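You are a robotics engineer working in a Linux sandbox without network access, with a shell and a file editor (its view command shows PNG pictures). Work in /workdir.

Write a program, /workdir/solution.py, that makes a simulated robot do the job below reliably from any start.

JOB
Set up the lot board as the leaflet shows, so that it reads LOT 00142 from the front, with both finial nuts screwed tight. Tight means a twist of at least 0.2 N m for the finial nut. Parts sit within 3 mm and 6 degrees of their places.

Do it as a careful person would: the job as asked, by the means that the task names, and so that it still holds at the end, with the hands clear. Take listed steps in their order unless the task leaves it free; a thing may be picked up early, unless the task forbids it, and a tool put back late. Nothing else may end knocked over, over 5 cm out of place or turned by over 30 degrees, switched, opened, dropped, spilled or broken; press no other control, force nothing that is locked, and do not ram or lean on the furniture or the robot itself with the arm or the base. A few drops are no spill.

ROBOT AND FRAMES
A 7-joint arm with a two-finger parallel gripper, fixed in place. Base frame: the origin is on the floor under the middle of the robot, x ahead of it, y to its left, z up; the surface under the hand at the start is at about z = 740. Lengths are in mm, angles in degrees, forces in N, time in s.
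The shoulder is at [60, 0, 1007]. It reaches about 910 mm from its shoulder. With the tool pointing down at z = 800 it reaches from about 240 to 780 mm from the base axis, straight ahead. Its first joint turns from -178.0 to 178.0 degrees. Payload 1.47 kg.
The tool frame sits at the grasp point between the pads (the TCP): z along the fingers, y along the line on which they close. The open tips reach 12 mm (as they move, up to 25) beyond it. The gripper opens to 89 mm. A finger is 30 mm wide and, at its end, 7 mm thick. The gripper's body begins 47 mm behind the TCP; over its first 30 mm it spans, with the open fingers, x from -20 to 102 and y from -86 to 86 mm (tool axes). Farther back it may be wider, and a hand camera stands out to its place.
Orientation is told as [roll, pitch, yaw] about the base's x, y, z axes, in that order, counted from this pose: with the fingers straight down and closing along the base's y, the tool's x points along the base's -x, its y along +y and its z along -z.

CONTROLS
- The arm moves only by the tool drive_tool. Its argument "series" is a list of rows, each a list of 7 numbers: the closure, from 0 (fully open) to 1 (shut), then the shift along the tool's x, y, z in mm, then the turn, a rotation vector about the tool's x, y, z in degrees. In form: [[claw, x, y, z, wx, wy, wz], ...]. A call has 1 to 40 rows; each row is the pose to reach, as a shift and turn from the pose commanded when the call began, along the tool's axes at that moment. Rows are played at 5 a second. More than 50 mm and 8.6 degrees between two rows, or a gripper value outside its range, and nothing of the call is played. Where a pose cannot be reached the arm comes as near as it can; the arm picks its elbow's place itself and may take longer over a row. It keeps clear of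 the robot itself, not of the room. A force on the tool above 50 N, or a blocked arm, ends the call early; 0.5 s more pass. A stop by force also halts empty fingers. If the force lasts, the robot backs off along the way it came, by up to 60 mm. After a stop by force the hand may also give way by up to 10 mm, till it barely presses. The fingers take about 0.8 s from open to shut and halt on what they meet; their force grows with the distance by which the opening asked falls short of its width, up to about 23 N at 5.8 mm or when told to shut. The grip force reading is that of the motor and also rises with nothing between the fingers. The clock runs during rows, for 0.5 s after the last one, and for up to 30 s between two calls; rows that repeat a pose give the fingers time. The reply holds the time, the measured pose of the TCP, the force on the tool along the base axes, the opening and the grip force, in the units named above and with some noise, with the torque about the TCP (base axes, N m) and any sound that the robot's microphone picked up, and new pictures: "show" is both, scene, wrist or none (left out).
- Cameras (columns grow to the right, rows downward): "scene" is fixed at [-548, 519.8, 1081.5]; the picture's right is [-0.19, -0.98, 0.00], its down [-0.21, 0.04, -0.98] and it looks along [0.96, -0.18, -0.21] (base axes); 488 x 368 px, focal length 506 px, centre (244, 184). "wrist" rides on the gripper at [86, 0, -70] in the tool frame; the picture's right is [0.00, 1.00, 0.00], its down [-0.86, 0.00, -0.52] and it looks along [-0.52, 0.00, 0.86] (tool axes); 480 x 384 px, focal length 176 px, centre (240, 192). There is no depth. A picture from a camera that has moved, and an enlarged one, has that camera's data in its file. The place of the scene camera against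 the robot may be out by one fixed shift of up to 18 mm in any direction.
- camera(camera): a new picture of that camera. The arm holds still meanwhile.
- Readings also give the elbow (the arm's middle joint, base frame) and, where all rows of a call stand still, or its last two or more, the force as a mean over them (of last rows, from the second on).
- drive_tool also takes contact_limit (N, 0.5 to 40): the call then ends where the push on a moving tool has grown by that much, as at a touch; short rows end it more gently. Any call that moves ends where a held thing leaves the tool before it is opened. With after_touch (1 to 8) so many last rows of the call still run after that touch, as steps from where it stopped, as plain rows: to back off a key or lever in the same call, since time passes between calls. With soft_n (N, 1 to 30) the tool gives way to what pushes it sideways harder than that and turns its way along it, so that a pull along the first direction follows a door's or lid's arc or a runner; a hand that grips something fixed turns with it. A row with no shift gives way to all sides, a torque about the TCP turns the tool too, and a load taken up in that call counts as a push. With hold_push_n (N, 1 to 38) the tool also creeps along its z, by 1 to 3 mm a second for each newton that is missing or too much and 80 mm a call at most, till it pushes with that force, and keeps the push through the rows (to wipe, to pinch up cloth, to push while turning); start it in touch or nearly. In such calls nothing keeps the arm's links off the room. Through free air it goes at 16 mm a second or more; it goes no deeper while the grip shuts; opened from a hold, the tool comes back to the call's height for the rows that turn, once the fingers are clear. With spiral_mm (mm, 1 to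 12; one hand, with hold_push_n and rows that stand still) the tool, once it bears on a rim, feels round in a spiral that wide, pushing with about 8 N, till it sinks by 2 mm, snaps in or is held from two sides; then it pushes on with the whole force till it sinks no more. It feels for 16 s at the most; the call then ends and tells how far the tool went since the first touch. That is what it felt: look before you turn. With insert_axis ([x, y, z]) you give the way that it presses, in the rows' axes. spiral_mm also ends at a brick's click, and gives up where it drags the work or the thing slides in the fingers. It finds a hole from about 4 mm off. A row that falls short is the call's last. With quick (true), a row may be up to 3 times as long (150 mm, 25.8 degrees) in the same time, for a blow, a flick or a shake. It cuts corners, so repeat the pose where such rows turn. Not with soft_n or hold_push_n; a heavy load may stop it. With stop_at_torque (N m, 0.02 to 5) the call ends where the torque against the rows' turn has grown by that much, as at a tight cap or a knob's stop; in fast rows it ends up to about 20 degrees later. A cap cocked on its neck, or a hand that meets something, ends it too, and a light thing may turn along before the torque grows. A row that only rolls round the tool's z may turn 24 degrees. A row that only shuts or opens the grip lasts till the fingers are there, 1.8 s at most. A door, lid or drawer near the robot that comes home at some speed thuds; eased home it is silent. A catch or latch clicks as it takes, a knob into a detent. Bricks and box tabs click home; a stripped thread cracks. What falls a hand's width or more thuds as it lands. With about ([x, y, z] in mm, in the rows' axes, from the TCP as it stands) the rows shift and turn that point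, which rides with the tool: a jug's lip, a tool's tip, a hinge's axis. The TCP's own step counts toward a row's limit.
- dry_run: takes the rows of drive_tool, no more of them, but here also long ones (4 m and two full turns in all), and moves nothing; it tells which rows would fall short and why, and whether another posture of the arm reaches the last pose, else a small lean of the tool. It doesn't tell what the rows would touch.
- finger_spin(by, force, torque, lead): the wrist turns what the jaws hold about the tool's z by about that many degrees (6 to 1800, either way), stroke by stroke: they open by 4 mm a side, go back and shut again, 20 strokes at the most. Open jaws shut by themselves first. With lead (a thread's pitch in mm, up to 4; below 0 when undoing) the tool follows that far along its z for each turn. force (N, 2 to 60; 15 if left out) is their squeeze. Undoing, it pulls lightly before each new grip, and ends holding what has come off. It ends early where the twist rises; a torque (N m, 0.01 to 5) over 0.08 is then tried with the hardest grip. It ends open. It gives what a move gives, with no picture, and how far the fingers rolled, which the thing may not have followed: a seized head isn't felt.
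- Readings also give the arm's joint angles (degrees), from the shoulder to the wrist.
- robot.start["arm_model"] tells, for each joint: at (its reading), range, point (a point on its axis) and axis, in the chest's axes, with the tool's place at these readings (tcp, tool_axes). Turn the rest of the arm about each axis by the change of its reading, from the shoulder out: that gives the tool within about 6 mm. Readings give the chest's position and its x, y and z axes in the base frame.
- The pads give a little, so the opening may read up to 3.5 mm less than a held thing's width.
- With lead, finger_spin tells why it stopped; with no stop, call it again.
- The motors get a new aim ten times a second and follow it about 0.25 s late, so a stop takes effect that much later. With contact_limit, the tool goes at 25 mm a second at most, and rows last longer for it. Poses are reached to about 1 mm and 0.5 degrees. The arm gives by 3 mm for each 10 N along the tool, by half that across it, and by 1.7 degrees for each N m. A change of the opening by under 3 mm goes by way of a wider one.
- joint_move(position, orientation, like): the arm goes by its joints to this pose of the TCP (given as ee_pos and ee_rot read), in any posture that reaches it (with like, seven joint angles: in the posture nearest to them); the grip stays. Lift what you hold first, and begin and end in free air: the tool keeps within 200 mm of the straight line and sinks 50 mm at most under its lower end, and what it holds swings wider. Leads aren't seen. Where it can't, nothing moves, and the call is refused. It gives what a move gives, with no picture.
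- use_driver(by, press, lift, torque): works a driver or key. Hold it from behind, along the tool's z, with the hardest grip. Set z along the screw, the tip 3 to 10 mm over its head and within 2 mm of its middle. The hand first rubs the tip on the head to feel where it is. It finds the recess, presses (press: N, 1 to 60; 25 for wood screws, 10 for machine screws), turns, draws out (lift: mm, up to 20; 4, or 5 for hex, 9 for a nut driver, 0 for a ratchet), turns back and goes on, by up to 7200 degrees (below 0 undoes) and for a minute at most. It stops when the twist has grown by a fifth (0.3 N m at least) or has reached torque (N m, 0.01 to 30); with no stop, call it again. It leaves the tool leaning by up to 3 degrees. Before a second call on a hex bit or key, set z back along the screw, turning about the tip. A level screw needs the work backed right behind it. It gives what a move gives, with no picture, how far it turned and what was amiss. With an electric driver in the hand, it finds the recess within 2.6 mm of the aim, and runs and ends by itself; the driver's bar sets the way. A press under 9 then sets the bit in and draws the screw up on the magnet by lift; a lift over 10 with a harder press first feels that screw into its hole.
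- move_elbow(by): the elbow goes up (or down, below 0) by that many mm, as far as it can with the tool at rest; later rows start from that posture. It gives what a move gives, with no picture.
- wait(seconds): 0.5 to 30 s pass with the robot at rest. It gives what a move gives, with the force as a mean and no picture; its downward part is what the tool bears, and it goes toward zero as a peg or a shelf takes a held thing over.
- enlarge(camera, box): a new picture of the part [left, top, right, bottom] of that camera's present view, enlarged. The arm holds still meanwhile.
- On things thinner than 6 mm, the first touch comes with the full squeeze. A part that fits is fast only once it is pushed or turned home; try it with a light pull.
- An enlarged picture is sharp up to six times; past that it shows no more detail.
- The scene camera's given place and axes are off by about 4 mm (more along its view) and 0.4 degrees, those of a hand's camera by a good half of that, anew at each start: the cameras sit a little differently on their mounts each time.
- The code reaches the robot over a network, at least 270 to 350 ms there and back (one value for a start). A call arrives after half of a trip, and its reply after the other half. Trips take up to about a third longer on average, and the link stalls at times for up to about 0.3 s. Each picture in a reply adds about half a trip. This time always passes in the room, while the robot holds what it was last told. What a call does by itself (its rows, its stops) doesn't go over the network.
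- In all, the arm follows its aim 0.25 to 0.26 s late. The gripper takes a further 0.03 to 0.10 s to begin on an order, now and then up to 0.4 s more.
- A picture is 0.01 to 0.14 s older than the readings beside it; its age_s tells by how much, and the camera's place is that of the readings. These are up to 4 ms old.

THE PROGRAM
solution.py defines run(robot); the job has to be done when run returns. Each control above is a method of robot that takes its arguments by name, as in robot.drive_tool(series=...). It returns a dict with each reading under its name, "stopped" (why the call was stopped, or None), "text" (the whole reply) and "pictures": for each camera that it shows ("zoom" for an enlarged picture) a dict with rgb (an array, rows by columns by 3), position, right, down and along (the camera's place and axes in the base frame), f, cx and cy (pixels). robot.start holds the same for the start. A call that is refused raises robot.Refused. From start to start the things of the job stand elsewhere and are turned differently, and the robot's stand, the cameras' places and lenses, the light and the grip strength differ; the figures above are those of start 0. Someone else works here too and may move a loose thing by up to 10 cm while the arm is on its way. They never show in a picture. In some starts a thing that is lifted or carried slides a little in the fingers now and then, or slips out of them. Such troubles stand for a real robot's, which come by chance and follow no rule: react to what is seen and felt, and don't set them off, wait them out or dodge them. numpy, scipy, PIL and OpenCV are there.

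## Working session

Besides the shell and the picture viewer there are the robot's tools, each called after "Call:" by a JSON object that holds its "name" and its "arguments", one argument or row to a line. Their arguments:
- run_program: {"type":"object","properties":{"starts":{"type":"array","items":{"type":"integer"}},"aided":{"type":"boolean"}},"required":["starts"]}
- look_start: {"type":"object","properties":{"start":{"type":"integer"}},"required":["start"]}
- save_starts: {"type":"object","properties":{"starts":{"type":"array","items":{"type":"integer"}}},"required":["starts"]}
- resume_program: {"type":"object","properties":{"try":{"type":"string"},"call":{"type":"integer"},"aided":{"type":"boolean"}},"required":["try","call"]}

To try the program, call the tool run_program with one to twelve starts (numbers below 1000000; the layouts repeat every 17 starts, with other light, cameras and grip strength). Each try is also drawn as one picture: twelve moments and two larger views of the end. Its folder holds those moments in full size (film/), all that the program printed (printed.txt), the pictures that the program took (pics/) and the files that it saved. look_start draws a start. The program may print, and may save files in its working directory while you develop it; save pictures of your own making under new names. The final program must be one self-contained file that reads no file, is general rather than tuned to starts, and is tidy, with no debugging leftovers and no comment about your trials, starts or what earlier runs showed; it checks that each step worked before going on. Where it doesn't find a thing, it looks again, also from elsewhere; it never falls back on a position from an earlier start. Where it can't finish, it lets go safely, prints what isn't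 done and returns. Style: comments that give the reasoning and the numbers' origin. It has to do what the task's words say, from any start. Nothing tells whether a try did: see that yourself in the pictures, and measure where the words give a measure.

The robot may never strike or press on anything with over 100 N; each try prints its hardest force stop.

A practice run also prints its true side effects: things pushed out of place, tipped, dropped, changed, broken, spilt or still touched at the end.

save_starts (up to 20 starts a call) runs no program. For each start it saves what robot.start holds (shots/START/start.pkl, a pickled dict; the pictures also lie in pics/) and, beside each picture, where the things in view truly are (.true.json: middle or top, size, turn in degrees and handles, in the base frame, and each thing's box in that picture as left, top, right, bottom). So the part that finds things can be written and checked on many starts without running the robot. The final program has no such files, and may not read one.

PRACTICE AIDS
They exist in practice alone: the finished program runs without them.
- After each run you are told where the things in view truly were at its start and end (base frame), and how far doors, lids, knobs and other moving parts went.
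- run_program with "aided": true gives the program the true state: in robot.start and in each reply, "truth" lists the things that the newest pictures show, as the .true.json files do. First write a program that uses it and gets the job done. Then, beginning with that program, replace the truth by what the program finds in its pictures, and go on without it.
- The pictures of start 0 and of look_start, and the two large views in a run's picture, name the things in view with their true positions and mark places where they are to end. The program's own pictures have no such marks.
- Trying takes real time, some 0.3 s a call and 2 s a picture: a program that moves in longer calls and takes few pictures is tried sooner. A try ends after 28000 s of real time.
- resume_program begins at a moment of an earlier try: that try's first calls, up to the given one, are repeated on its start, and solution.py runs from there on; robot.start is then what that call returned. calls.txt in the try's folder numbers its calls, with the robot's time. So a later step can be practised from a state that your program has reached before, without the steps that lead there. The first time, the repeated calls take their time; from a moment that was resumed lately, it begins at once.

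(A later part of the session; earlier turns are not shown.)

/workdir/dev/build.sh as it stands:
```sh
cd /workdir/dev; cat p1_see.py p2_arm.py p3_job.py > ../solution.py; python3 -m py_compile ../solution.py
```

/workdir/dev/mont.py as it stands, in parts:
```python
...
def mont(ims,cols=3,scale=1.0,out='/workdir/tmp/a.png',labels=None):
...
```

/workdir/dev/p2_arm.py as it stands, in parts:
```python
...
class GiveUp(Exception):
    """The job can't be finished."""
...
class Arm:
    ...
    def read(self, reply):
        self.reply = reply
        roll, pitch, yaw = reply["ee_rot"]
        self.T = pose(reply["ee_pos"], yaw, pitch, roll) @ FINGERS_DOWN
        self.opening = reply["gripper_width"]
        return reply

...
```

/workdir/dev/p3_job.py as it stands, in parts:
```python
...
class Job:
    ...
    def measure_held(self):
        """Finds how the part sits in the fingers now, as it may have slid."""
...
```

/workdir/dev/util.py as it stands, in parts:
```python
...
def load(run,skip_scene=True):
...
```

```bash
cd /workdir && cat dev/p3_job.py
```

```text
# ---------------------------------------------------------------- the job
DUMP = []
ABOVE = TABLE + 210       # TCP height at which the fingertips clear the finished board by 25 mm
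LOOK_LEAN = 18.0          # puts what is right under the camera well above the fingers in its picture


class Part:
    """A loose part: how it looks, how it is gripped, and where it is."""

    def __init__(self, name, shape, screen, thickness, opening, grips, T):
        self.name, self.shape, self.screen = name, shape, screen
        self.thickness, self.opening = thickness, opening
        self.grips = grips          # possible tool poses in the part's own frame
        self.T = T
        self.in_hand = None         # its pose in the tool frame while held


def tile_part(digit, T):
    # The fingertips cover the top 18 mm, and so stay 6 mm over the slot's mouth.
    grips = [hand((0, 0, TILE_H - 18 + tip_reach(TILE_T)), yaw) for yaw in (0, 180)]
    return Part(f"tile {digit}", TILE, [box(21, 4.5, (-1, 73))], TILE_T, 22, grips, T)


def bar_part(T):
    # Leaning 30 degrees and 20 mm off the middle, the camera keeps one hole in view
    # while the bar is held. The pads' middle is 18 mm up, their lowest corner 2.
    grips = [pose(yaw=yaw) @ hand((-20, 0, 19), 0, 30) @ shift(z=-15) for yaw in (0, 180)]
    return Part("header bar", BAR, [box(158, 12.5, (-1, 29))], BAR_T, 38, grips, T)


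def nut_part(T):
    # The pads take the drum, with their tips 3 mm over its underside.
    grips = [hand((0, 0, 3 + tip_reach(NUT_D)), yaw) for yaw in range(0, 360, 15)]
    return Part("finial nut", NUT, [box(14, 14, (-1, 35))], NUT_D, 42, grips, T)


def corners(low_high):
    return lattice(*low_high.T)


class Job:
    def __init__(self, robot):
        self.robot, self.arm = robot, Arm(robot)
        self.arm.learn_camera()
        self.frame = self.leaflet = self.bar = self.walls = None
        self.nuts, self.holders = [], []
        self.tiles_in, self.bar_on, self.nuts_on = 0, False, 0

    # ------------------------------------------------------------ keeping clear
    def obstacles(self, skip=()):
        things = []
        if self.frame is not None and "frame" not in skip:
            things += [(self.frame, box(165, 48, (0, SLOT_FLOOR))),
                       (self.frame, box(156, 11, (0, POST_TOP + BAR_H * self.bar_on)))]
            things += [(self.frame, box((x - 13, x + 13), 13, (0, STUD_TOP + 21 * self.bar_on)))
                       for x in (-STUD_X, STUD_X)]
        for T, places, tiles in self.holders:
            if not any(gap(T, part.T) < 130 for part in skip if isinstance(part, Part) and part.shape is TILE):
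                things.append((T, box(holder_length(places) / 2, 25, (0, HOLDER_TOP))))
                things += [(T, tile_box(x, HOLDER_FLOOR)) for _, x in tiles]
        things += [(part.T, part.screen[0]) for part in [self.bar, *self.nuts]
                   if part and part not in skip and part is not self.arm.load]
        if self.leaflet is not None:
            things.append((self.leaflet @ pose(roll=-SHEET_LEAN), box(SHEET_W / 2, (0, 90), (0, SHEET_H))))
        return things

    def clearance(self, points, skip=()):
        least = 100.0
        for T, (low, high) in self.obstacles(skip):
            local = apply(inv(T), points)
            least = min(least, np.linalg.norm(local - np.clip(local, low, high), axis=1).min())
        if self.walls is not None:
            corner, distance = self.walls
            cells = np.clip(((points[:, :2] - corner) / CELL).astype(int), 0, len(distance) - 1)
            least = min(least, distance[cells[:, 0], cells[:, 1]].min())
        return least

    def strain(self, T, opening, skip=()):
        """How bad a hand pose is: near to other things, or near to the wrist's end stop."""
        room = self.clearance(apply(T, hand_hull(opening)), skip)
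        roll = abs(wrist_roll(T))
        return max(0, 30 - room) ** 2 / 3 + max(0, roll - 140) ** 2 / 6 + roll / 90

    def map_walls(self, plan):
        """Pale grey beyond the table's edge is wall. Keeps each cell's distance from it."""
        grey, table = plan.maps(0, "paper", "table")
        wall = (grey > 0.4) & (table < 0.3) & (np.hypot(*plan.cells[:, :2].T) > 450).reshape(grey.shape)
        wall = cv2.morphologyEx(wall.astype(np.uint8), cv2.MORPH_OPEN, np.ones((11, 11)))
        self.walls = plan.cells[0, :2], CELL * cv2.distanceTransform(1 - wall, cv2.DIST_L2, 3)

    def safe_height(self, T):
        """The TCP height at which hand and load clear everything that stands on the table."""
        load = self.arm.load
        if not load:
            return ABOVE
        lowest = apply(T @ load.in_hand, corners(load.screen[0]))[:, 2].min()
        return max(ABOVE, T[2, 3] - lowest + TABLE + STUD_TOP + 21 * self.bar_on + 15)

    def travel(self, goal):
        """Up, round, and to the goal or the safe height over it, whichever is higher."""
        arm = self.arm
        if arm.T[2, 3] < self.safe_height(arm.T) - 5:
            arm.free_line(at_height(arm.T, self.safe_height(arm.T)))
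        goal = at_height(goal, max(goal[2, 3], self.safe_height(goal)))
        hull = hand_hull(arm.opening)
        if arm.load:
            hull = np.vstack([hull, apply(arm.load.in_hand, corners(arm.load.screen[0]))])
        paths = [arm.swing_path(goal, inset) for inset in (0, 50, 100, 150)]
        rooms = [min(40, self.clearance(np.vstack([apply(T, hull) for T in path]), ["frame"]))
                 for path in paths]
        if max(rooms) < 30 or np.argmax(np.round(rooms, -1)): note('rooms', np.array(rooms))
        if arm.follow(paths[np.argmax(np.round(rooms, -1))]):
            raise Trouble(f"a move was stopped: {arm.reply['stopped']}")

    def look_down(self, spot, yaws, height=303.0):
        """Brings the camera over a spot on the table, at the easiest of the hand's yaws."""
        options = [hand((*spot[:2], TABLE + height), yaw, LOOK_LEAN) @ shift(*-CAMERA_ON_HAND)
                   for yaw in yaws]
        self.travel(min(options, key=lambda T: self.strain(T, self.arm.opening, ["frame"])
                        + abs(wrist_roll(T) - wrist_roll(self.arm.T)) / 30))

    # ------------------------------------------------------------ finding things
    def survey_view(self, bearing, radius=300.0, z=1170.0):
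        """A picture outwards over the table. At this radius the hand stays near the robot."""
        self.travel(hand(from_polar(radius, bearing, z), bearing + 180, 26))
        return self.arm.look()

    def stand_up(self):
        """Goes up, in, and into the elbow-up posture that wrist_roll assumes."""
        arm = self.arm
        bearing = polar(arm.T)[1]
        place = from_polar(300, bearing, 1170)
        arm.free_line(at_height(arm.T, 1170))
        arm.free_line(shift(*(place - arm.T[:3, 3])) @ arm.T)
        try:
            arm.read(self.robot.joint_move(position=place.tolist(), orientation=[0, 0, wrap(bearing + 180)],
                                           like=[bearing, -30, 0, 110, 0, 90, 0]))
        except self.robot.Refused as why:
            raise GiveUp(f"the arm can't reach its working posture: {why}")

    def sweep(self):
        """Looks round until the frame shows; returns the views by their bearing."""
        optics, first = self.arm.optics, polar(self.arm.T)[1]
        views, bearing = {}, first
        for _ in range(8):
            view = views[bearing] = self.survey_view(bearing)
            optics.tint = table_tint(np.vstack([v.colour[::4, ::4].reshape(-1, 3) for v in views.values()]))
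            self.frame = find_frame(Plan([view], from_polar(450, bearing, 0), 400), frame_shape())
            if self.frame is not None:
                return views
            # Go on at the side that shows more dark wood, but in the end try both.
            ends = min(views), max(views)
            wood = [share([views[end]], lattice([0], [0], [0]) + [
                from_polar(r, end + side * a, TABLE) for r in range(280, 700, 10) for a in range(0, 40)],
                "dark wood") for end, side in zip(ends, (-1, 1))]
            right = (wood[0] > wood[1] and ends[0] > first - 80) or ends[1] > first + 80
            bearing = ends[0] - 30 if right else ends[1] + 30
        raise GiveUp("the lot board frame isn't to be seen")

    def survey(self):
        """Finds all the things. Where one is missing, looks further round and from elsewhere."""
        self.stand_up()
        seen = self.sweep()
        middle = polar(self.frame)[1]
        views = [view for bearing, view in seen.items() if abs(bearing - middle) < 65]
        ring = apply(self.frame, lattice(np.arange(-200, 201, 5), [-90, -70, 70, 90], [0]))
        colours = np.vstack([view.sample(view.project(ring[view.shows(ring)])[0][None])[0]
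                             for view in views if view.shows(ring).any()])
        self.arm.optics.tint = table_tint(colours)
        for offsets, radius, z in (((-35, 0, 35), 300, 1170), ((-55, -18, 18, 55), 340, 1200)):
            wanted = [middle + d for d in offsets
                      if radius != 300 or min(abs(middle + d - b) for b in seen) > 10]
            views += [self.survey_view(b, radius, z)
                      for b in sorted(wanted, reverse=polar(self.arm.T)[1] > middle)]
            plan = Plan(views, from_polar(400, middle, 0), 560)
            plan.take(self.frame, 165, 48)
            self.leaflet = find_leaflet(plan)
            if self.leaflet is not None:
                plan.take(self.leaflet, SHEET_W / 2 + 5, (5, 200))
                for view in views:
                    view.screens.append((self.leaflet @ pose(roll=-SHEET_LEAN) @ shift(z=-5),
                                         [box(SHEET_W / 2 + 12, (0, 1), (0, SHEET_H + 20))]))
            self.map_walls(plan)
            bar, nuts, self.holders = find_bar(plan), find_nuts(plan), find_holders(plan)
            self.bar = None if bar is None else bar_part(bar)
            self.nuts = [nut_part(T) for T in nuts]
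            if self.bar and len(self.nuts) == 2 and len(self.holders) == 2 and self.leaflet is not None:
                break
        note('survey', len(views), 'frame', tell(self.frame), 'bar', tell(bar), 'nuts', *[tell(T) for T in nuts], 'leaflet', tell(self.leaflet))
        for T, p, tiles in self.holders: note(' holder', tell(T), p, [(d, int(x)) for d, x in tiles])

    def plan_round(self, T, turn):
        """Fresh pictures of the place round a thing, from a side that changes with each turn."""
        self.arm.open_to(FULL_OPENING) if not self.arm.load else None
        bearing = polar(T)[1]
        offsets, radius, z = (((-12, 12), 320, 1170), ((-30, 0, 30), 340, 1200), ((-45, -15, 15, 45), 290, 1130))[turn]
        plan = Plan([self.survey_view(bearing + d, radius, z) for d in offsets], T[:2, 3], 330 + 100 * turn)
        if self.leaflet is not None:
            plan.take(self.leaflet, SHEET_W / 2 + 5, (5, 400))
        return plan

    def search(self, name, T, finder):
        """Looks for a thing that isn't where it was, up to three times."""
        for turn in range(3):
            found = finder(self.plan_round(T, turn))
            if found is not None:
                note('found again', name)
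                return found
        raise GiveUp(f"the {name} isn't to be seen")

    def board(self):
        return frame_shape(self.tiles_in, self.bar_on)

    def calibrate(self):
        """Sees the frame from both ends and two heights, which also gives the camera's error."""
        for _ in range(3):
            views = []
            for turn, x, height in ((0, -70, 303), (0, 70, 400), (180, 70, 303), (180, -70, 400)):
                spot = apply(self.frame, (x, 0, 0))
                self.look_down(spot, yaw_of(self.frame) + turn + np.array([0, -25, 25]), height)
                views.append(self.arm.look(apply(self.frame, corners(box(165, 48, (0, 70)))), 10))
                views.append(self.arm.look(apply(self.frame, corners(box((x - 35, x + 35), 45, (20, 72)))), 5))
            self.arm.optics.mount = np.zeros(6)
            T, support = fit(views, self.board(), self.frame, reaches=(6, 5, 4, 3, 2, 1.5, 1), calibrate=True)
            note('calibrate', tell(T), support, self.arm.optics.mount, front_brass(views, T))
            if support > 0.4 and front_brass(views, T) > 0.5:
                self.frame = T
                return
            self.arm.optics.mount = np.zeros(6)
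            self.find_frame_again()
        raise GiveUp("the frame can't be measured")

    def find_frame_again(self):
        self.frame = self.search("frame", self.frame, lambda plan: find_frame(plan, self.board()))

    def check_frame(self, *areas):
        """Measures the frame afresh from where the hand is; tells whether it is still there."""
        views = [self.arm.look(apply(self.frame, corners(area)), 8) for area in areas]
        T, support = fit(views, self.board(), self.frame, reaches=(4, 2, 1.5, 1))
        note('  frame', tell(T), support, six_of(inv(self.frame) @ T)[[0, 1, 5]])
        if support > 0.35:
            self.frame = T
        return support > 0.35

    # ------------------------------------------------------------ picking and placing
    def choose_grip(self, part, place=None):
        def cost(grip):
            total = self.strain(part.T @ grip, part.opening, [part])
            return total if place is None else total + self.strain(place @ grip, part.opening, [part, "frame"])
        grip = min(part.grips, key=cost)
        note('  grip', part.name, np.array([cost(g) for g in part.grips[:4]]), cost(grip), 'roll', wrist_roll(part.T @ grip), None if place is None else wrist_roll(place @ grip))
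        return grip

    def measure(self, part, reaches):
        """Fits the part in pictures from where the hand is; returns how far off it was."""
        views = [self.arm.look(apply(part.T, corners(part.screen[0])), 15)]
        if part.shape is BAR:
            views += [self.arm.look(apply(part.T, [(x, 0, BAR_H)]), 22) for x in (-STUD_X, STUD_X)
                      if views[0].shows(apply(part.T, [(x, 0, BAR_H)]))[0]]
        if part.shape is TILE:
            T, places, tiles = min(self.holders, key=lambda holder: gap(holder[0], part.T))
            others = [tile_box(x, HOLDER_FLOOR) for _, x in tiles if gap(T @ shift(x, 0, HOLDER_FLOOR), part.T) > 25]
            for view in views:
                view.screens.append((T, holder_shape(places).boxes + others))
        T, support = fit(views, part.shape, part.T, ON_TABLE if part.shape is BAR else UPRIGHT, reaches)
        material, points = {TILE: (part.name[-1], lattice(np.arange(-17, 18, 2), [-1, 1], [TILE_H])),
                            BAR: ("dark wood", lattice(np.arange(-130, 131, 4), [-8, 8], [BAR_H])),
                            NUT: ("brass", lattice([-6, 0, 6], [-6, 0, 6], [25]))}[part.shape]
        colour = share(views, apply(T, points), material)
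        note('  measure', part.name, tell(T), support, colour, six_of(inv(part.T) @ T)[[0, 1, 5]])
        if support < 0.35 or colour < 0.3:
            raise Trouble(f"the {part.name} isn't where it was")
        moved, part.T = gap(T, part.T), T
        return moved

    def pick(self, part, place):
        arm = self.arm
        grip = self.choose_grip(part, place)
        self.look_down(part.T[:2, 3], [yaw_of(part.T @ grip)])
        self.measure(part, (6, 4, 2, 1))
        arm.open_to(part.opening)
        self.travel(part.T @ grip)
        # A last look with the fingertips just over the part, in case it has been moved.
        if arm.line(raised(part.T @ grip, 40), 10, contact_limit=5):
            raise Trouble(f"something is in the way over the {part.name}")
        if self.measure(part, (3, 2, 1)) > 3:
            raise Trouble(f"the {part.name} has moved")
        goal = part.T @ grip
        arm.settle(raised(goal, 38), within=1.0)
        if arm.line(goal, 5, contact_limit=4):
            raise Trouble(f"the fingers met something at the {part.name}")
        arm.settle(goal)
        arm.open_to(0)
        note('  gripped', arm.opening, six_of(inv(goal) @ arm.T))
        if abs(arm.opening - part.thickness + 1) > 3:
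            arm.open_to(part.opening)
            raise Trouble(f"the fingers missed the {part.name}")
        # The pads centre and square the part across themselves; the rest stays as it stood.
        off = six_of(inv(arm.T) @ part.T @ grip) * [1, 0, 1, 0, 1, 0]
        part.in_hand = nudge(off) @ inv(grip)
        part.grip = grip
        arm.load = part
        arm.free_line(raised(arm.T, 30), 6)

    def measure_held(self):
        """Finds how the part sits in the fingers now, as it may have slid."""
        arm, part = self.arm, self.arm.load
        T = arm.T @ part.in_hand
        if part.shape is BAR:
            views = [arm.picture((120, 0, 360, 192)), arm.picture((200, 0, 280, 64))]
        else:
            views = [arm.look(apply(T, corners(part.screen[0])), 8)]
        for view in views:
            view.screens.pop()
        T2, support = fit(views, part.shape, T, IN_FINGERS, (4, 3, 2, 1))
        note('  held', part.name, six_of(inv(T) @ T2), support, arm.opening)

    def lower(self, place, top, limit, keys):
        """Lowers the load from a height over its place until it touches; returns the height left."""
        arm = self.arm
        goal = place @ inv(arm.load.in_hand)
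        points = apply(arm.load.in_hand, keys)
        arm.line(raised(goal, top + 6), 10, contact_limit=limit)
        arm.settle(raised(goal, top + 3), points)
        note('  aim', (apply(arm.T, points) - apply(goal, points))[:, :2])
        arm.line(raised(goal, -5), 3, contact_limit=limit)
        left = (arm.T @ arm.load.in_hand)[2, 3] - place[2, 3]
        note('  lowered', left, arm.reply['wrist_force'], arm.reply['ft_torque'])
        return left

    def release(self, opening):
        self.arm.load = None
        self.arm.open_to(opening)
        self.arm.free_line(raised(self.arm.T, 30), 10)

    def approach(self, spot, top, area):
        """Carries the load over its place on the frame, measuring frame and load on the way."""
        arm = self.arm
        for _ in range(3):
            aside = shift(y=45 * np.sign(apply(inv(self.frame), (*SHOULDER, 0))[1])) if arm.load.shape is BAR else shift()
            self.travel(self.frame @ aside @ spot @ inv(arm.load.in_hand))
            if self.check_frame(box(165, 48, (0, 90)), area):
                self.travel(self.frame @ spot @ inv(arm.load.in_hand))
                self.measure_held()
                return
            self.find_frame_again()
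        raise Trouble("the frame isn't where it was")

    # ------------------------------------------------------------ tiles
    def find_tile(self, digit):
        """Looks at the holders from the side until one shows the digit's tile and its face."""
        order = sorted(range(len(self.holders)), key=lambda k: digit not in dict(self.holders[k][2]))
        for k in order:
            T, places, tiles = self.holders[k]
            near = np.sign(apply(inv(T), (*SHOULDER, 0))[1])
            for side in (130 * near, 90 * near, -90 * near):
                self.look_down(apply(T, (0, side, 0)), [yaw_of(T), yaw_of(T) + 180])
                view = self.arm.look(apply(T, corners(box(holder_length(places) / 2, 25, (0, 78)))), 12)
                T, support = fit([view], holder_shape(places, [x for _, x in tiles]), T, reaches=(6, 4, 2, 1))
                tiles = read_tiles([view], T, places)
                note(' holder', tell(T), support, [(d, int(x)) for d, x in tiles])
                if support < 0.35:
                    raise Trouble("a tile holder isn't where it was")
                self.holders[k] = T, places, tiles
                if digit not in dict(tiles):
                    break
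                facing = tile_facing(view, T @ shift(dict(tiles)[digit], 0, HOLDER_FLOOR))
                if facing is not None:
                    return tile_part(digit, facing)
        raise Trouble(f"no tile {digit} shows in the holders")

    def find_holders_again(self):
        for k, (T, places, _) in enumerate(self.holders):
            def finder(plan):
                plan.take(self.frame, 165, 48)
                return next((h for h in find_holders(plan) if h[1] == places), None)
            self.holders[k] = self.search("tile holder", T, finder)

    def set_tile(self, slot):
        digit, spot = NUMBER[slot], shift(slot_x(slot), 0, SLOT_FLOOR)
        self.arm.open_to(FULL_OPENING)
        tile = self.find_tile(digit)
        self.pick(tile, self.frame @ spot)
        for T, _, tiles in self.holders:
            tiles[:] = [(d, x) for d, x in tiles if gap(T @ shift(x, 0, HOLDER_FLOOR), tile.T) > 25]
        self.measure_held()
        depth = SLOT_MOUTH - SLOT_FLOOR
        self.approach(spot, depth, box((slot_x(slot) - 60, slot_x(slot) + 60), 48, (15, 72)))
        left = self.lower(self.frame @ spot, depth, 5, [(-20, 0, 0), (20, 0, 0)])
        if left > 3:
            raise GiveUp("the tile didn't go in")
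        self.release(18)
        self.tiles_in += 1

    # ------------------------------------------------------------ header bar
    def set_bar(self):
        bar, spot = self.bar, shift(z=POST_TOP)
        self.arm.open_to(FULL_OPENING)
        for side in sorted((-120, 120), key=lambda y: abs(polar(bar.T @ shift(y=y))[0] - 400)):
            self.look_down(apply(bar.T, (0, side, 0)), [yaw_of(bar.T), yaw_of(bar.T) + 180])
            self.measure(bar, (6, 4, 2, 1))
            facing = bar_facing(self.arm.look(apply(bar.T, corners(box(78, 11, (0, 28)))), 5), bar.T)
            if facing is not None:
                break
        else:
            raise Trouble("the header bar's LOT plate doesn't show")
        bar.T = facing
        self.pick(bar, self.frame @ spot)
        self.measure_held()
        self.approach(spot, STUD_TOP - POST_TOP, box(70, 48, (15, 72)))
        left = self.lower(self.frame @ spot, STUD_TOP - POST_TOP, 5, [(-STUD_X, 0, 0), (STUD_X, 0, 0)])
        self.measure_held()
        if left > 3:
            raise GiveUp("the bar didn't go on")
        self.release(38)
        self.bar, self.bar_on = None, True

    # ------------------------------------------------------------ nuts
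    def set_nut(self, x):
        arm, spot = self.arm, shift(x, 0, POST_TOP + BAR_H)
        arm.open_to(FULL_OPENING)
        nut = min(self.nuts, key=lambda part: gap(part.T, self.frame @ spot))
        self.pick(nut, None)
        self.measure_held()
        # The nut is round, so the hand may arrive at any yaw: along the bar, camera inwards.
        turn = yaw_of(self.frame) + 180 * (x < 0) - yaw_of(nut.grip)
        spot = spot @ pose(yaw=turn - yaw_of(self.frame))
        self.approach(spot, 13, box((x - 25, x + 25), 25, (POST_TOP, STUD_TOP)))
        left = self.lower(self.frame @ spot, STUD_TOP - POST_TOP - BAR_H, 4, [(0, 0, 0)])
        if left > 10:
            raise GiveUp("the nut didn't go on")
        arm.load = None
        self.nuts.remove(nut)
        for _ in range(5):
            reply = arm.read(self.robot.finger_spin(by=1800, force=15, torque=0.3, lead=1.25))
            note('  spin', reply['text'].split('mean force')[-1].replace('\n', '|'), tell(arm.T), reply['joint angles'][6])
            if "twist" in reply["text"]:
                break
        arm.claw = 1 - arm.opening / FULL_OPENING
        self.release(45)
        self.nuts_on += 1


def run(robot):
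    job = Job(robot)
    try:
        job.survey()
        job.calibrate()
        for slot in range(5):
            job.set_tile(slot)
        job.set_bar()
        for x in (-STUD_X, STUD_X):
            job.set_nut(x)
        job.survey_view(polar(job.frame)[1])
    except (Trouble, GiveUp) as why:
        print("NOT DONE:", why)
    import pickle
    pickle.dump(DUMP, open('dump.pkl', 'wb'))
```

```bash
cd /workdir && python3 - <<'E'
s=open('dev/p3_job.py').read()
s=s.replace('''        if left > 3:
            raise GiveUp("the tile didn't go in")''','''        self.measure_held()
        if left > 8:
            raise GiveUp("the tile didn't go in")''')
s=s.replace('''        if left > 3:
            raise GiveUp("the bar didn't go on")''','''        if left > 8:
            raise GiveUp("the bar didn't go on")''')
open('dev/p3_job.py','w').write(s)
E
sh dev/build.sh; cat runs/010_start36/printed.txt | head -60
```

```text
survey 5 frame [366.41, 275.64, 740.0, 66.26] bar [518.33, -50.93, 740.0, 141.19] nuts [484.38, 76.52, 740.0, -0.0] [202.38, 439.52, 740.0, -0.0] leaflet [556.38, 376.52, 740.0, -39.0]
 holder [555.89, 111.97, 740.0, 137.27] 4 [('0', -83), ('9', -27), ('2', 28), ('1', 83)]
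 holder [222.32, 532.06, 740.0, 147.02] 3 [('7', -56), ('0', 0), ('4', 55)]
calibrate [369.35, 276.92, 740.0, 66.04] 0.82 [1.82, -1.78, -4.22, 0.01, -0.16, 0.12] 0.94
 holder [560.92, 112.63, 740.0, 137.06] 0.82 [('0', -84), ('9', -27), ('2', 29), ('1', 85)]
ink 0.27 False
  grip tile 0 [15.39, 0.89] 0.89 roll 48.57 -31.42
  measure tile 0 [621.33, 55.47, 746.0, -42.94] 1.0 1.0 [-0.83, -0.69, -0.0]
  measure tile 0 [620.75, 55.88, 746.0, -42.94] 0.99 1.0 [-0.71, -0.1, -0.0]
  gripped 6.1 [0.23, 0.17, -0.1, -0.1, -0.2, -0.14]
  held tile 0 [0.42, -0.36, 1.27, 0.0, -0.43, 0.0] 1.0 6.1
  frame [369.54, 277.04, 740.0, 66.07] 0.89 [0.18, -0.13, 0.03]
  held tile 0 [0.92, 0.16, -0.92, 0.0, 0.77, -0.0] 0.99 6.1
  aim [[0.42, 0.09], [0.15, 0.21]]
  lowered 3.9 [-0.1, 0.6, 0.8] [0.0, 0.02, 0.01]
NOT DONE: the tile didn't go in
```

Call:
{"name": "run_program", "arguments": {
  "starts": [36,37,38,39]
}}

```text
start 36: the program ran to its end; ended at 234 s after 112 calls; force stops 0; side effects: lb one is still touched; picture: runs/011_start36/film.png
truly, at the start (base frame, mm): lot board frame middle [370.0, 277.0, 809.0], turned 66.0 degrees; number zero tile middle [225.0, 536.0, 782.0], turned -33.0 degrees; number zero tile middle [621.0, 56.0, 782.0], turned -43.0 degrees; number one tile middle [498.0, 170.0, 782.0], turned -43.0 degrees; number four tile middle [178.0, 567.0, 782.0], turned -33.0 degrees; number two tile middle [539.0, 132.0, 782.0], turned -43.0 degrees; header bar middle [521.0, -50.0, 754.0], turned -39.0 degrees; finial nut middle [205.0, 443.0, 757.0], turned -106.0 degrees; finial nut middle [487.0, 78.0, 757.0], turned 55.0 degrees; number nine tile middle [580.0, 94.0, 782.0], turned -43.0 degrees; tile holder middle [560.0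, 113.0, 752.0], turned -43.0 degrees
truly, at the end (base frame, mm): lot board frame middle [370.0, 277.0, 809.0], turned 66.0 degrees; number zero tile middle [349.0, 231.0, 800.0], turned 66.0 degrees; number zero tile middle [329.0, 186.0, 800.0], turned 66.0 degrees; number one tile middle [366.0, 266.0, 867.0], turned 66.0 degrees; number four tile middle [178.0, 567.0, 782.0], turned -33.0 degrees; number two tile middle [539.0, 132.0, 782.0], turned -43.0 degrees; header bar middle [521.0, -50.0, 754.0], turned -39.0 degrees; finial nut middle [205.0, 443.0, 757.0], turned -106.0 degrees; finial nut middle [487.0, 78.0, 757.0], turned 55.0 degrees; number seven tile middle [272.0, 506.0, 782.0], turned -33.0 degrees; tile holder middle [559.0, 112.0, 752.0], turned -43.0 degrees; leaflet middle [619.0, 454.0, 873.0], turned -40.0 degrees; number nine tile middle [580.0, 93.0, 782.0], turned -43.0 degrees; tile holder middle [225.0, 536.0, 752.0], turned -33.0 degrees
survey 5 frame [366.4, 275.77, 740.0, 66.26] bar [518.29, -50.92, 740.0, 141.19] nuts [484.31, 76.6, 740.0, -0.0] [202.31, 439.6, 740.0, -0.0] leaflet [556.31, 376.6, 740.0, -39.0]
 holder [555.78, 112.08, 740.0, 137.27] 4 [('0', -83), ('9', -27), ('2', 28), ('1', 83)]
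 holder [222.35, 532.11, 740.0, 146.99] 3 [('7', -56), ('0', 0), ('4', 55)]
calibrate [369.3, 277.14, 740.0, 66.05] 0.83 [1.64, -1.14, -4.0, 0.11, -0.14, 0.11] 0.94
 holder [560.96, 112.93, 740.0, 137.11] 0.83 [('0', -83), ('9', -27), ('2', 29), ('1', 85)]
ink 0.28 False
  grip tile 0 [15.44, 0.89] 0.89 roll 48.63 -31.4
  measure tile 0 [621.11, 55.45, 746.0, -42.89] 1.0 1.0 [0.19, -1.18, -0.0]
  measure tile 0 [620.31, 56.38, 746.0, -42.89] 1.0 1.0 [-1.22, 0.14, -0.0]
  gripped 5.9 [0.41, 0.0, 0.8, -0.2, 0.3, 0.31]
  held tile 0 [0.79, -0.67, 1.63, -0.0, -0.51, -0.0] 0.96 5.9
  frame [369.49, 277.05, 740.0, 66.09] 0.89 [-0.01, -0.21, 0.04]
  held tile 0 [1.04, 0.34, 0.19, 0.0, 0.67, 0.0] 1.0 5.9
  aim [[-0.27, -0.26], [-0.09, -0.34]]
  lowered 2.7 [0.1, 0.1, 0.0] [-0.01, -0.02, 0.01]
  held tile 0 [15.56, 0.15, 7.66, 0.0, -5.59, -0.0] 0.96 5.9
 holder [225.16, 536.91, 740.0, 146.98] 0.85 [('7', -57), ('0', 0), ('4', 56)]
ink 0.28 False
  grip tile 0 [28.82, 1.48] 1.48 roll 105.92 -27.44
  measure tile 0 [224.67, 536.04, 746.0, -33.02] 1.0 1.0 [0.06, -0.99, 0.0]
  measure tile 0 [223.73, 536.76, 746.0, -33.02] 0.92 1.0 [-1.18, 0.09, 0.0]
  gripped 6.1 [0.28, 0.13, -0.1, -0.1, -0.1, 0.18]
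  held tile 0 [-1.77, -0.58, 5.52, 0.0, 4.0, 0.0] 0.9 6.1
  frame [369.38, 276.95, 740.0, 66.1] 0.86 [-0.13, 0.06, 0.01]
  held tile 0 [1.45, 0.02, 2.34, 0.0, 0.58, -0.0] 1.0 6.1
  aim [[0.48, 0.06], [0.35, 0.12]]
  lowered 0.1 [0.2, -0.3, 0.7] [-0.04, 0.03, 0.01]
  held tile 0 [17.24, 0.27, 10.52, -0.0, -5.92, -0.0] 0.97 6.1
 holder [560.12, 112.37, 740.0, 136.84] 0.91 [('9', -27), ('2', 29), ('1', 71)]
ink 0.21 False
  grip tile 1 [44.3, 0.97] 0.97 roll 62.91 -24.26
  measure tile 1 [509.72, 158.42, 746.0, -43.16] 0.94 0.61 [2.73, -0.89, 0.0]
  measure tile 1 [508.9, 159.37, 746.0, -43.16] 0.95 1.0 [-1.25, 0.13, 0.0]
  gripped 6.1 [-0.24, 0.18, 0.0, -0.0, -0.5, -0.46]
  held tile 1 [21.2, 0.23, 11.13, -0.0, -6.26, -0.0] 0.82 6.1
  frame [369.49, 277.17, 740.0, 66.1] 0.85 [0.24, -0.01, 0.0]
  held tile 1 [-7.72, 0.26, -9.83, -0.0, 1.61, -0.0] 0.97 6.1
NOT DONE: the arm fell short of a pose

start 37: the program ran to its end; ended at 224 s after 120 calls; force stops 0; side effects: lb one is still touched; picture: runs/011_start37/film.png
truly, at the start (base frame, mm): lot board frame middle [356.0, 376.0, 809.0], turned -41.0 degrees; number zero tile middle [291.0, 623.0, 782.0], turned -49.0 degrees; number zero tile middle [657.0, 129.0, 782.0], turned -26.0 degrees; number one tile middle [505.0, 202.0, 782.0], turned -26.0 degrees; number four tile middle [255.0, 666.0, 782.0], turned -49.0 degrees; number two tile middle [556.0, 178.0, 782.0], turned -26.0 degrees; header bar middle [276.0, 279.0, 754.0], turned -52.0 degrees; finial nut middle [111.0, 414.0, 757.0], turned 115.0 degrees; finial nut middle [470.0, 90.0, 757.0], turned 137.0 degrees; number seven tile middle [328.0, 581.0, 782.0], turned -49.0 degrees; tile holder middle [581.0, 166.0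, 752.0], turned -26.0 degrees; number nine tile middle [606.0, 154.0, 782.0], turned -26.0 degrees; tile holder middle [291.0, 623.0, 752.0], turned -49.0 degrees; leaflet middle [621.0, 475.0, 873.0], turned -27.0 degrees
truly, at the end (base frame, mm): lot board frame middle [356.0, 376.0, 809.0], turned -41.0 degrees; number zero tile middle [318.0, 409.0, 800.0], turned -41.0 degrees; number zero tile middle [281.0, 442.0, 800.0], turned -41.0 degrees; number one tile middle [348.0, 382.0, 846.0], turned -41.0 degrees; number four tile middle [255.0, 666.0, 782.0], turned -49.0 degrees; number two tile middle [556.0, 178.0, 782.0], turned -26.0 degrees; header bar middle [276.0, 279.0, 754.0], turned -52.0 degrees; finial nut middle [111.0, 414.0, 757.0], turned 115.0 degrees; finial nut middle [470.0, 90.0, 757.0], turned 137.0 degrees; number seven tile middle [328.0, 581.0, 782.0], turned -49.0 degrees; leaflet middle [621.0, 475.0, 873.0], turned -27.0 degrees; tile holder middle [291.0, 623.0, 752.0], turned -49.0 degrees; tile holder middle [581.0, 166.0, 752.0], turned -26.0 degrees; number nine tile middle [606.0, 154.0, 782.0], turned -26.0 degrees
8, 740.0, -41.01] 0.85 [1.18, 2.71, 0.31, -0.04, -0.18, -0.06] 0.77
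rooms [19.299999237060547, 19.299999237060547, 19.299999237060547, 19.299999237060547]
 holder [580.36, 167.37, 740.0, 154.39] 0.8 [('0', -85), ('9', -29), ('2', 27)]
ink 0.28 False
  grip tile 0 [3.12, 1.58] 1.58 roll 37.95 104.54
rooms [17.190000534057617, 15.1899995803833, 16.43000030517578, 16.43000030517578]
  measure tile 0 [656.23, 129.82, 746.0, -25.61] 1.0 1.0 [-0.36, -1.07, -0.0]
  measure tile 0 [654.87, 130.2, 746.0, -25.61] 1.0 1.0 [-1.39, -0.25, -0.0]
  gripped 6.0 [0.13, -0.73, 0.0, -0.2, 0.5, -0.21]
  held tile 0 [0.92, -0.02, 1.52, 0.0, -0.32, 0.0] 0.99 6.0
  frame [355.83, 376.23, 740.0, -41.09] 0.89 [0.26, 0.29, -0.07]
  held tile 0 [0.79, -0.2, 1.55, -0.0, -0.34, -0.0] 1.0 6.0
  aim [[0.41, -0.0], [0.45, 0.04]]
  lowered 0.1 [-1.2, 4.1, 1.0] [0.1, 0.03, -0.01]
  held tile 0 [4.04, -0.15, 3.83, -0.0, -1.04, 0.0] 0.76 6.0
 holder [291.11, 624.29, 740.0, 130.66] 0.9 [('7', -56), ('0', 0), ('4', 57)]
ink 0.28 False
  grip tile 0 [1.58, 2.42] 1.58 roll -60.97 -81.17
  measure tile 0 [291.21, 623.22, 746.0, -49.34] 1.0 1.0 [0.87, -0.62, 0.0]
  measure tile 0 [291.93, 622.69, 746.0, -49.34] 0.96 1.0 [0.87, 0.2, 0.0]
  gripped 5.8 [-0.67, 1.1, 0.7, 0.3, 0.1, -0.04]
  held tile 0 [1.5, 0.2, 2.12, 0.0, -1.25, -0.0] 0.97 5.8
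  frame [355.92, 376.06, 740.0, -41.15] 0.76 [0.18, -0.07, -0.06]
  held tile 0 [-0.48, -0.1, 2.19, 0.0, -0.27, 0.0] 1.0 5.8
  aim [[-0.02, -0.29], [0.05, -0.21]]
  lowered -0.0 [0.3, -0.9, 0.3] [-0.01, -0.04, 0.02]
  held tile 0 [-36.02, -0.46, 23.59, -0.0, 12.32, -0.0] 0.84 5.8
rooms [19.299999237060547, 19.299999237060547, 19.299999237060547, 19.299999237060547]
 holder [579.96, 167.44, 740.0, 154.44] 0.9 [('9', -29), ('2', 27), ('1', 73)]
ink 0.21 False
  grip tile 1 [84.88, 1.58] 1.58 roll 49.22 92.95
rooms [25.030000686645508, 23.399999618530273, 23.399999618530273, 22.15999984741211]
  measure tile 1 [512.94, 199.1, 746.0, -25.56] 0.94 0.83 [-1.12, -0.35, 0.0]
  measure tile 1 [513.38, 198.06, 746.0, -25.56] 0.88 1.0 [0.85, -0.75, 0.0]
  gripped 6.2 [-0.03, -0.81, -0.3, -0.4, 0.2, -0.06]
  held tile 1 [3.04, -0.44, -2.67, 0.0, -3.89, -0.0] 0.75 6.2
  frame [355.37, 376.11, 740.0, -41.02] 0.85 [-0.45, -0.32, 0.13]
  held tile 1 [-6.18, 0.11, -5.41, -0.0, 0.81, -0.0] 0.98 6.2
  aim [[0.14, 0.12], [0.01, -0.03]]
  lowered 45.79 [-0.3, -0.2, 0.1] [0.04, 0.01, -0.01]
  held tile 1 [1.66, -0.22, 1.67, -0.0, 1.52, 0.0] 0.88 6.2
NOT DONE: the tile didn't go in

start 38: the program ran to its end; ended at 62 s after 24 calls; force stops 0; side effects: none; picture: runs/011_start38/film.png
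truly, at the start (base frame, mm): lot board frame middle [465.0, 274.0, 809.0], turned -46.0 degrees; number zero tile middle [300.0, 553.0, 782.0], turned -56.0 degrees; number zero tile middle [754.0, -49.0, 782.0], turned -34.0 degrees; number one tile middle [615.0, 46.0, 782.0], turned -34.0 degrees; number four tile middle [269.0, 599.0, 782.0], turned -56.0 degrees; number two tile middle [662.0, 15.0, 782.0], turned -34.0 degrees; header bar middle [388.0, 155.0, 754.0], turned 153.0 degrees; finial nut middle [186.0, 375.0, 757.0], turned 150.0 degrees; finial nut middle [500.0, -49.0, 757.0], turned 170.0 degrees; number seven tile middle [332.0, 506.0, 782.0], turned -56.0 degrees; tile holder middle [300.0, 553.0, 752.0], turned -56.0 degrees; leaflet middle [589.0, 386.0, 873.0], turned -46.0 degrees
truly, at the end (base frame, mm): lot board frame middle [465.0, 274.0, 809.0], turned -46.0 degrees; number zero tile middle [300.0, 553.0, 782.0], turned -56.0 degrees; number zero tile middle [754.0, -49.0, 782.0], turned -34.0 degrees; number one tile middle [615.0, 46.0, 782.0], turned -34.0 degrees; number four tile middle [269.0, 599.0, 782.0], turned -56.0 degrees; number two tile middle [662.0, 15.0, 782.0], turned -34.0 degrees; header bar middle [388.0, 155.0, 754.0], turned 153.0 degrees; finial nut middle [186.0, 375.0, 757.0], turned 150.0 degrees; finial nut middle [500.0, -49.0, 757.0], turned 170.0 degrees; number nine tile middle [708.0, -17.0, 782.0], turned -34.0 degrees; tile holder middle [685.0, -1.0, 752.0], turned -34.0 degrees
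survey 4 frame [466.77, 271.15, 740.0, -45.78] bar [387.63, 152.5, 740.0, 152.89] nuts [498.83, -50.14, 740.0, -0.0] [186.83, 372.86, 740.0, -0.0] leaflet [525.83, 315.86, 740.0, -45.0]
 holder [685.6, -3.64, 740.0, 145.71] 4 [('0', -80), ('9', -30), ('2', 25), ('1', 81)]
 holder [302.58, 551.44, 740.0, 123.59] 3 [('7', -56), ('0', 1), ('4', 57)]
calibrate [465.72, 273.13, 740.0, -45.63] 0.81 [1.4, -0.35, 3.07, 0.16, -0.2, -0.15] 0.85
rooms [4.110000133514404, 4.110000133514404, 4.110000133514404, 4.110000133514404]
STOP stopped in row 33: the arm was blocked; the commanded pose is now the measured one [659.8, -94.4, 958.1, -45.9] 88.9 62.0
NOT DONE: a move was stopped: stopped in row 33: the arm was blocked; the commanded pose is now the measured one

start 39: the program ran to its end; ended at 54 s after 22 calls; force stops 0; side effects: none; picture: runs/011_start39/film.png
truly, at the start (base frame, mm): lot board frame middle [419.0, 316.0, 809.0], turned 141.0 degrees; number zero tile middle [206.0, 569.0, 782.0], turned -25.0 degrees; number zero tile middle [738.0, 41.0, 782.0], turned -35.0 degrees; number one tile middle [601.0, 139.0, 782.0], turned -35.0 degrees; number four tile middle [155.0, 592.0, 782.0], turned -25.0 degrees; number two tile middle [647.0, 106.0, 782.0], turned -35.0 degrees; header bar middle [544.0, 377.0, 754.0], turned -45.0 degrees; finial nut middle [347.0, 220.0, 757.0], turned -157.0 degrees; finial nut middle [479.0, 106.0, 757.0], turned -156.0 degrees; number seven tile middle [256.0, 545.0, 782.0], turned -25.0 degrees; tile holder middle [206.0, 569.0, 752.0], turned -25.0 degrees
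truly, at the end (base frame, mm): lot board frame middle [419.0, 316.0, 809.0], turned 141.0 degrees; number zero tile middle [206.0, 569.0, 782.0], turned -25.0 degrees; number zero tile middle [738.0, 41.0, 782.0], turned -35.0 degrees; number one tile middle [601.0, 139.0, 782.0], turned -35.0 degrees; number four tile middle [155.0, 592.0, 782.0], turned -25.0 degrees; number two tile middle [647.0, 106.0, 782.0], turned -35.0 degrees; header bar middle [544.0, 377.0, 754.0], turned -45.0 degrees; finial nut middle [347.0, 220.0, 757.0], turned -157.0 degrees; finial nut middle [479.0, 106.0, 757.0], turned -156.0 degrees; number nine tile middle [692.0, 74.0, 782.0], turned -35.0 degrees; tile holder middle [670.0, 90.0, 752.0], turned -35.0 degrees
survey 3 frame [420.76, 317.1, 740.0, 140.61] bar [547.91, 379.65, 740.0, 134.52] nuts [346.44, 220.07, 740.0, -0.0] [481.44, 106.07, 740.0, -0.0] leaflet [541.44, 493.07, 740.0, -36.0]
 holder [671.99, 89.48, 740.0, 144.85] 4 [('0', -88), ('9', -27), ('2', 29), ('1', 85)]
 holder [207.25, 573.25, 740.0, 154.69] 3 [('7', -56), ('0', 2), ('4', 57)]
calibrate [418.1, 316.83, 740.0, 140.89] 0.71 [-0.55, 0.0, 5.11, -0.05, 0.08, -0.26] 0.87
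rooms [8.220000267028809, 8.220000267028809, 0.0, 0.0]
STOP stopped in row 14: the arm was blocked (hand on something outside); the commanded pose is now the measured one [642.6, -39.1, 952.9, -35.4] 88.5 54.1
NOT DONE: a move was stopped: stopped in row 14: the arm was blocked (hand on something outside); the commanded pose is now the measured one
```

View /workdir/runs/011_start36/film.png

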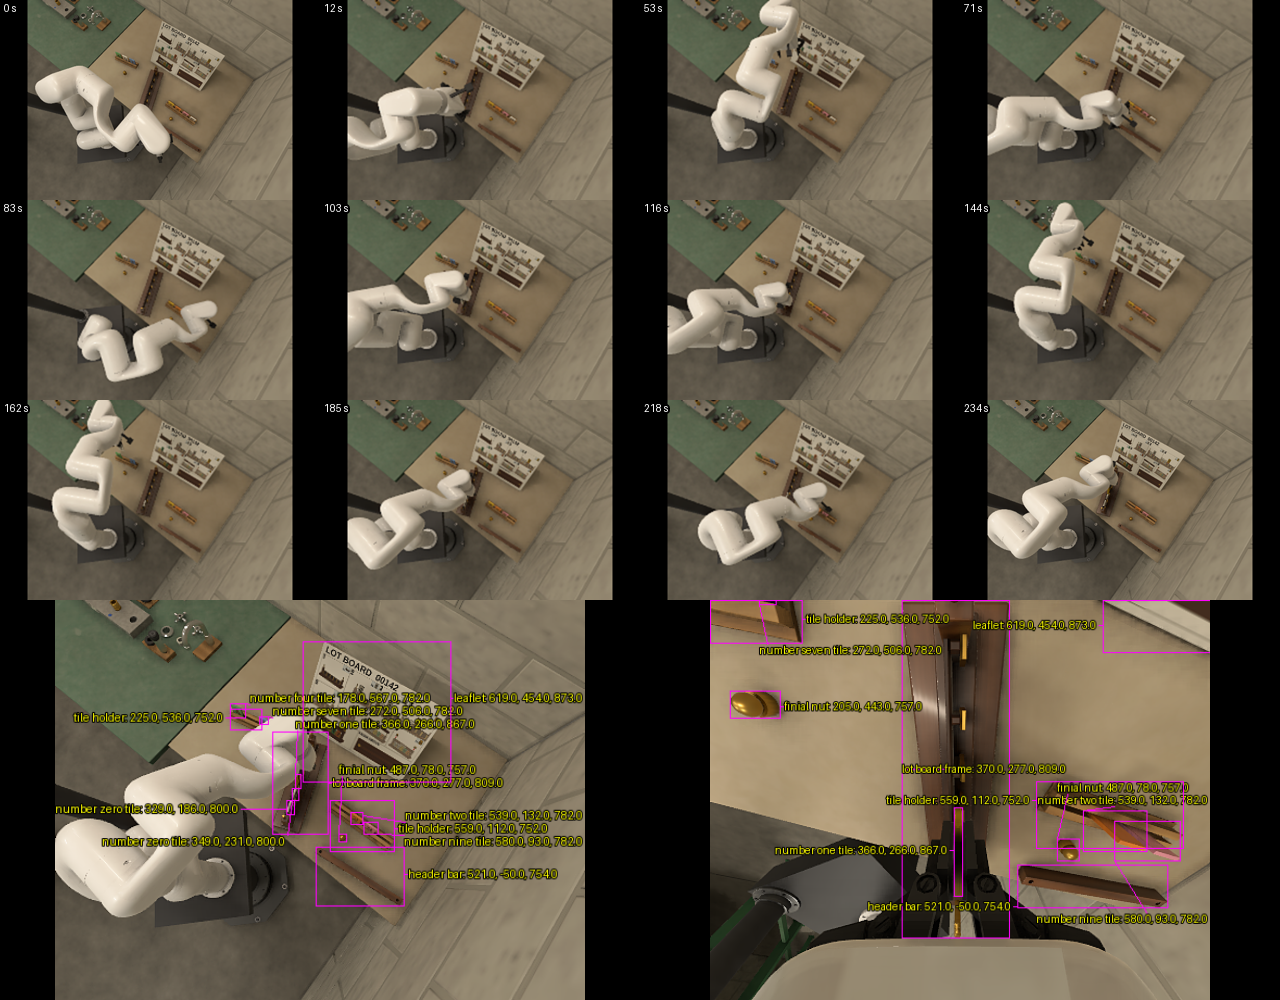

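```bash
cd /workdir && ls runs/011_start36/pics | tr '\n' ' ' | sed 's/[0-9]*_[a-z]*.json//g'; tail -30 runs/011_start36/calls.txt | cut -c1-200
```

```text
 000_scene.png  000_wrist.png  006_zoom.png  009_zoom.png  011_zoom.png  014_zoom.png  016_zoom.png  020_zoom.png  021_zoom.png  024_zoom.png  025_zoom.png  028_zoom.png  029_zoom.png  031_zoom.png  032_zoom.png  035_zoom.png  037_zoom.png  043_zoom.png  054_zoom.png  058_zoom.png  059_zoom.png  061_zoom.png  066_zoom.png  074_zoom.png  078_zoom.png  083_zoom.png  092_zoom.png  096_zoom.png  097_zoom.png  099_zoom.png  104_zoom.png  112_zoom.png  114_zoom.png  119_zoom.png  128_zoom.png  131_zoom.png  132_zoom.png  134_zoom.png 83 180.5 s drive_tool
84 180.8 s enlarge
85 183.0 s drive_tool
86 184.6 s drive_tool
87 186.9 s drive_tool
88 188.4 s drive_tool
89 194.5 s drive_tool
90 194.8 s enlarge
91 197.2 s drive_tool
92 197.6 s enlarge
93 200.3 s drive_tool
94 202.1 s drive_tool
95 206.4 s drive_tool
96 206.8 s enlarge
97 208.1 s drive_tool
98 210.6 s drive_tool
99 211.7 s drive_tool
100 212.8 s drive_tool
101 214.0 s drive_tool
102 216.1 s drive_tool
103 218.1 s drive_tool
104 218.4 s enlarge
105 220.3 s drive_tool
106 226.2 s drive_tool
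107 226.5 s enlarge
108 227.1 s enlarge
109 228.4 s drive_tool
110 228.8 s enlarge
111 232.4 s drive_tool
112 233.5 s drive_tool
```

```bash
cd /workdir/dev && cat mont.py && python3 - <<'E'
from util import *
P={c['tag'][:3]:c for c in load('011_start36/')}
mont([P[k]['rgb'] for k in ('035','112','114','119','128','134','054','061','066')],3,0.9)
E
```

```text
import sys,pickle,numpy as np
from PIL import Image,ImageDraw
def mont(ims,cols=3,scale=1.0,out='/workdir/tmp/a.png',labels=None):
    w=max(i.shape[1] for i in ims);h=max(i.shape[0] for i in ims)
    w,h=int(w*scale),int(h*scale)
    W=Image.new('RGB',(w*cols,h*((len(ims)+cols-1)//cols)))
    for j,i in enumerate(ims):
        im=Image.fromarray(np.ascontiguousarray(i)); 
        if scale!=1: im=im.resize((int(im.width*scale),int(im.height*scale)),Image.LANCZOS)
        if labels: ImageDraw.Draw(im).text((3,3),str(labels[j]),fill=(255,0,255))
        W.paste(im,((j%cols)*w,(j//cols)*h))
    W.save(out)
if __name__=='__main__':
    P=pickle.load(open(sys.argv[1],'rb'))
    idx=eval(sys.argv[2]) if len(sys.argv)>2 else range(len(P))
    mont([P[i]['rgb'] for i in idx],int(sys.argv[3]) if len(sys.argv)>3 else 3,float(sys.argv[4]) if len(sys.argv)>4 else 1,labels=[f"{i} {P[i].get('tag')}" for i in idx])
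```

View /workdir/tmp/a.png

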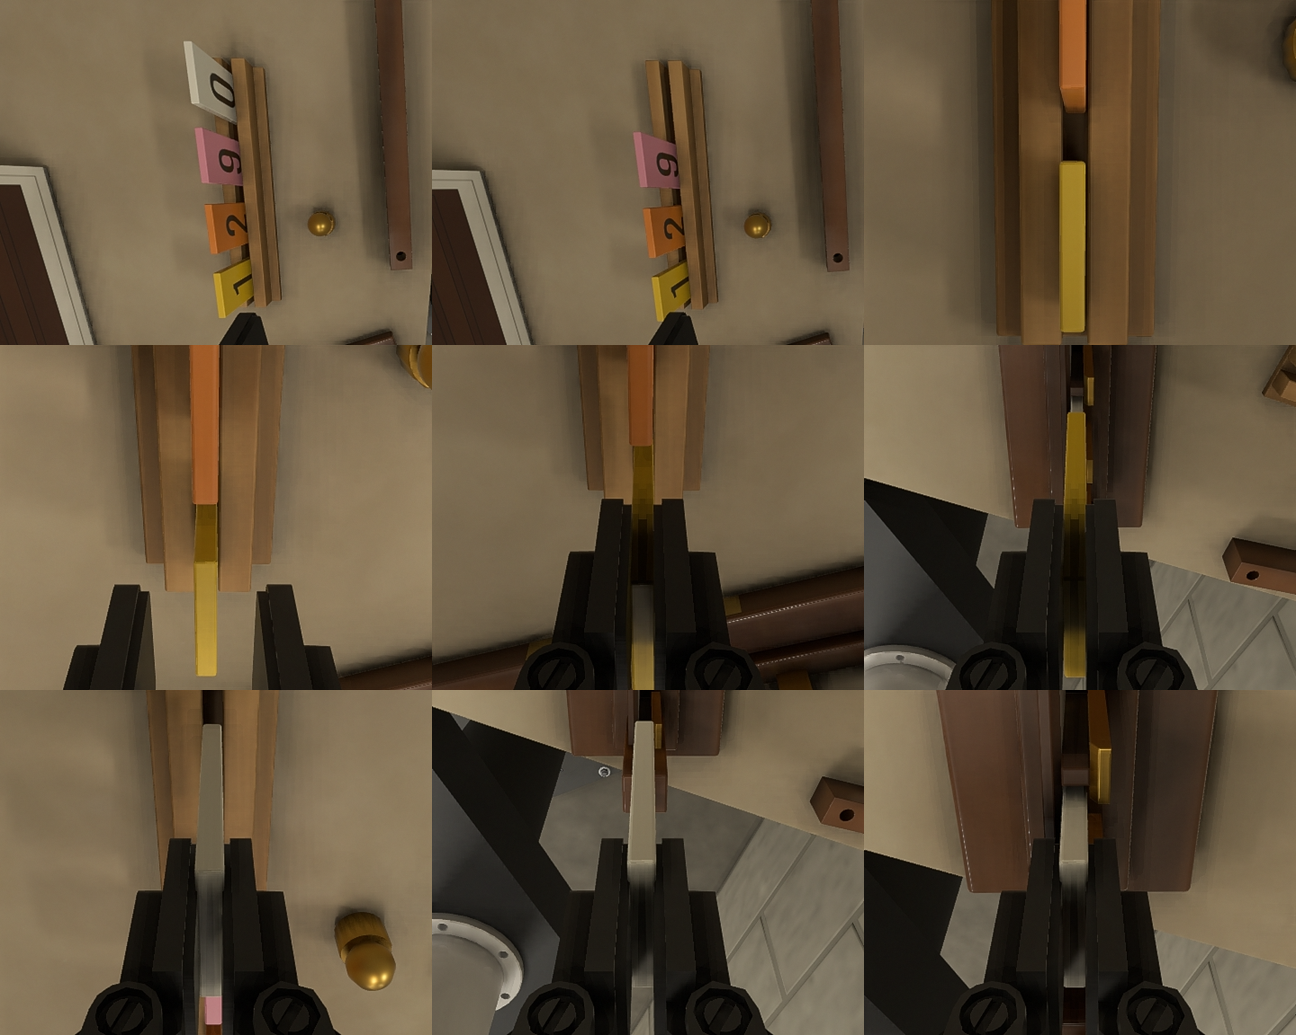

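```bash
cd /workdir/dev && ls ../runs/011_start38/film | head -20; python3 - <<'E'
from util import *
import glob
ims=[np.array(Image.open(sorted(glob.glob(f'/workdir/runs/011_start{s}/film/*.png'))[-1]).convert('RGB')) for s in (38,39)]
print([i.shape for i in ims], sorted(glob.glob(f'/workdir/runs/011_start38/film/*.png'))[-1])
im=[np.array(Image.open(f'/workdir/runs/011_start{s}/film.png').convert('RGB'))[600:,:640] for s in (38,39)]
mont(im,2,1)
d=pickle.load(open('/workdir/shots/0/start.pkl','rb'))
m=d['arm_model']; print(m)
E
```

```text
00_0s.png
01_6s.png
02_6s.png
03_12s.png
04_18s.png
05_18s.png
06_38s.png
07_38s.png
08_50s.png
09_62s.png
10_62s.png
11_62s.png
[(400, 640, 3), (400, 640, 3)] /workdir/runs/011_start38/film/11_62s.png
{'at': [82.42, 62.74, -117.08, 121.1, 52.76, 96.32, 132.44], 'range': [[-175.0, 175.0], [-116.0, 118.0], [-175.0, 175.0], [-3.0, 181.0], [-175.0, 175.0], [-95.0, 178.0], [-175.0, 175.0]], 'point': [[60.0, 0.0, 0.0], [60.0, 0.0, 0.0], [94.3, 258.2, 134.2], [139.2, 241.2, 155.5], [411.3, 35.7, 239.7], [411.3, 35.7, 239.7], [462.6, -20.3, 142.7]], 'axis': [[0.0, 0.0, 1.0], [-0.9913, 0.1319, 0.0], [0.1172, 0.8811, 0.4581], [0.5051, 0.3442, -0.7914], [0.6717, -0.7327, 0.11], [0.7371, 0.6757, -0.0003], [-0.0003, -0.0001, -1.0]], 'slides': [False, False, False, False, False, False, False], 'tcp': [462.6, -20.3, -7.1], 'tool_axes': [[-1.0, -0.0012, 0.0003], [-0.0012, 1.0, -0.0001], [-0.0003, -0.0001, -1.0]]}
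```

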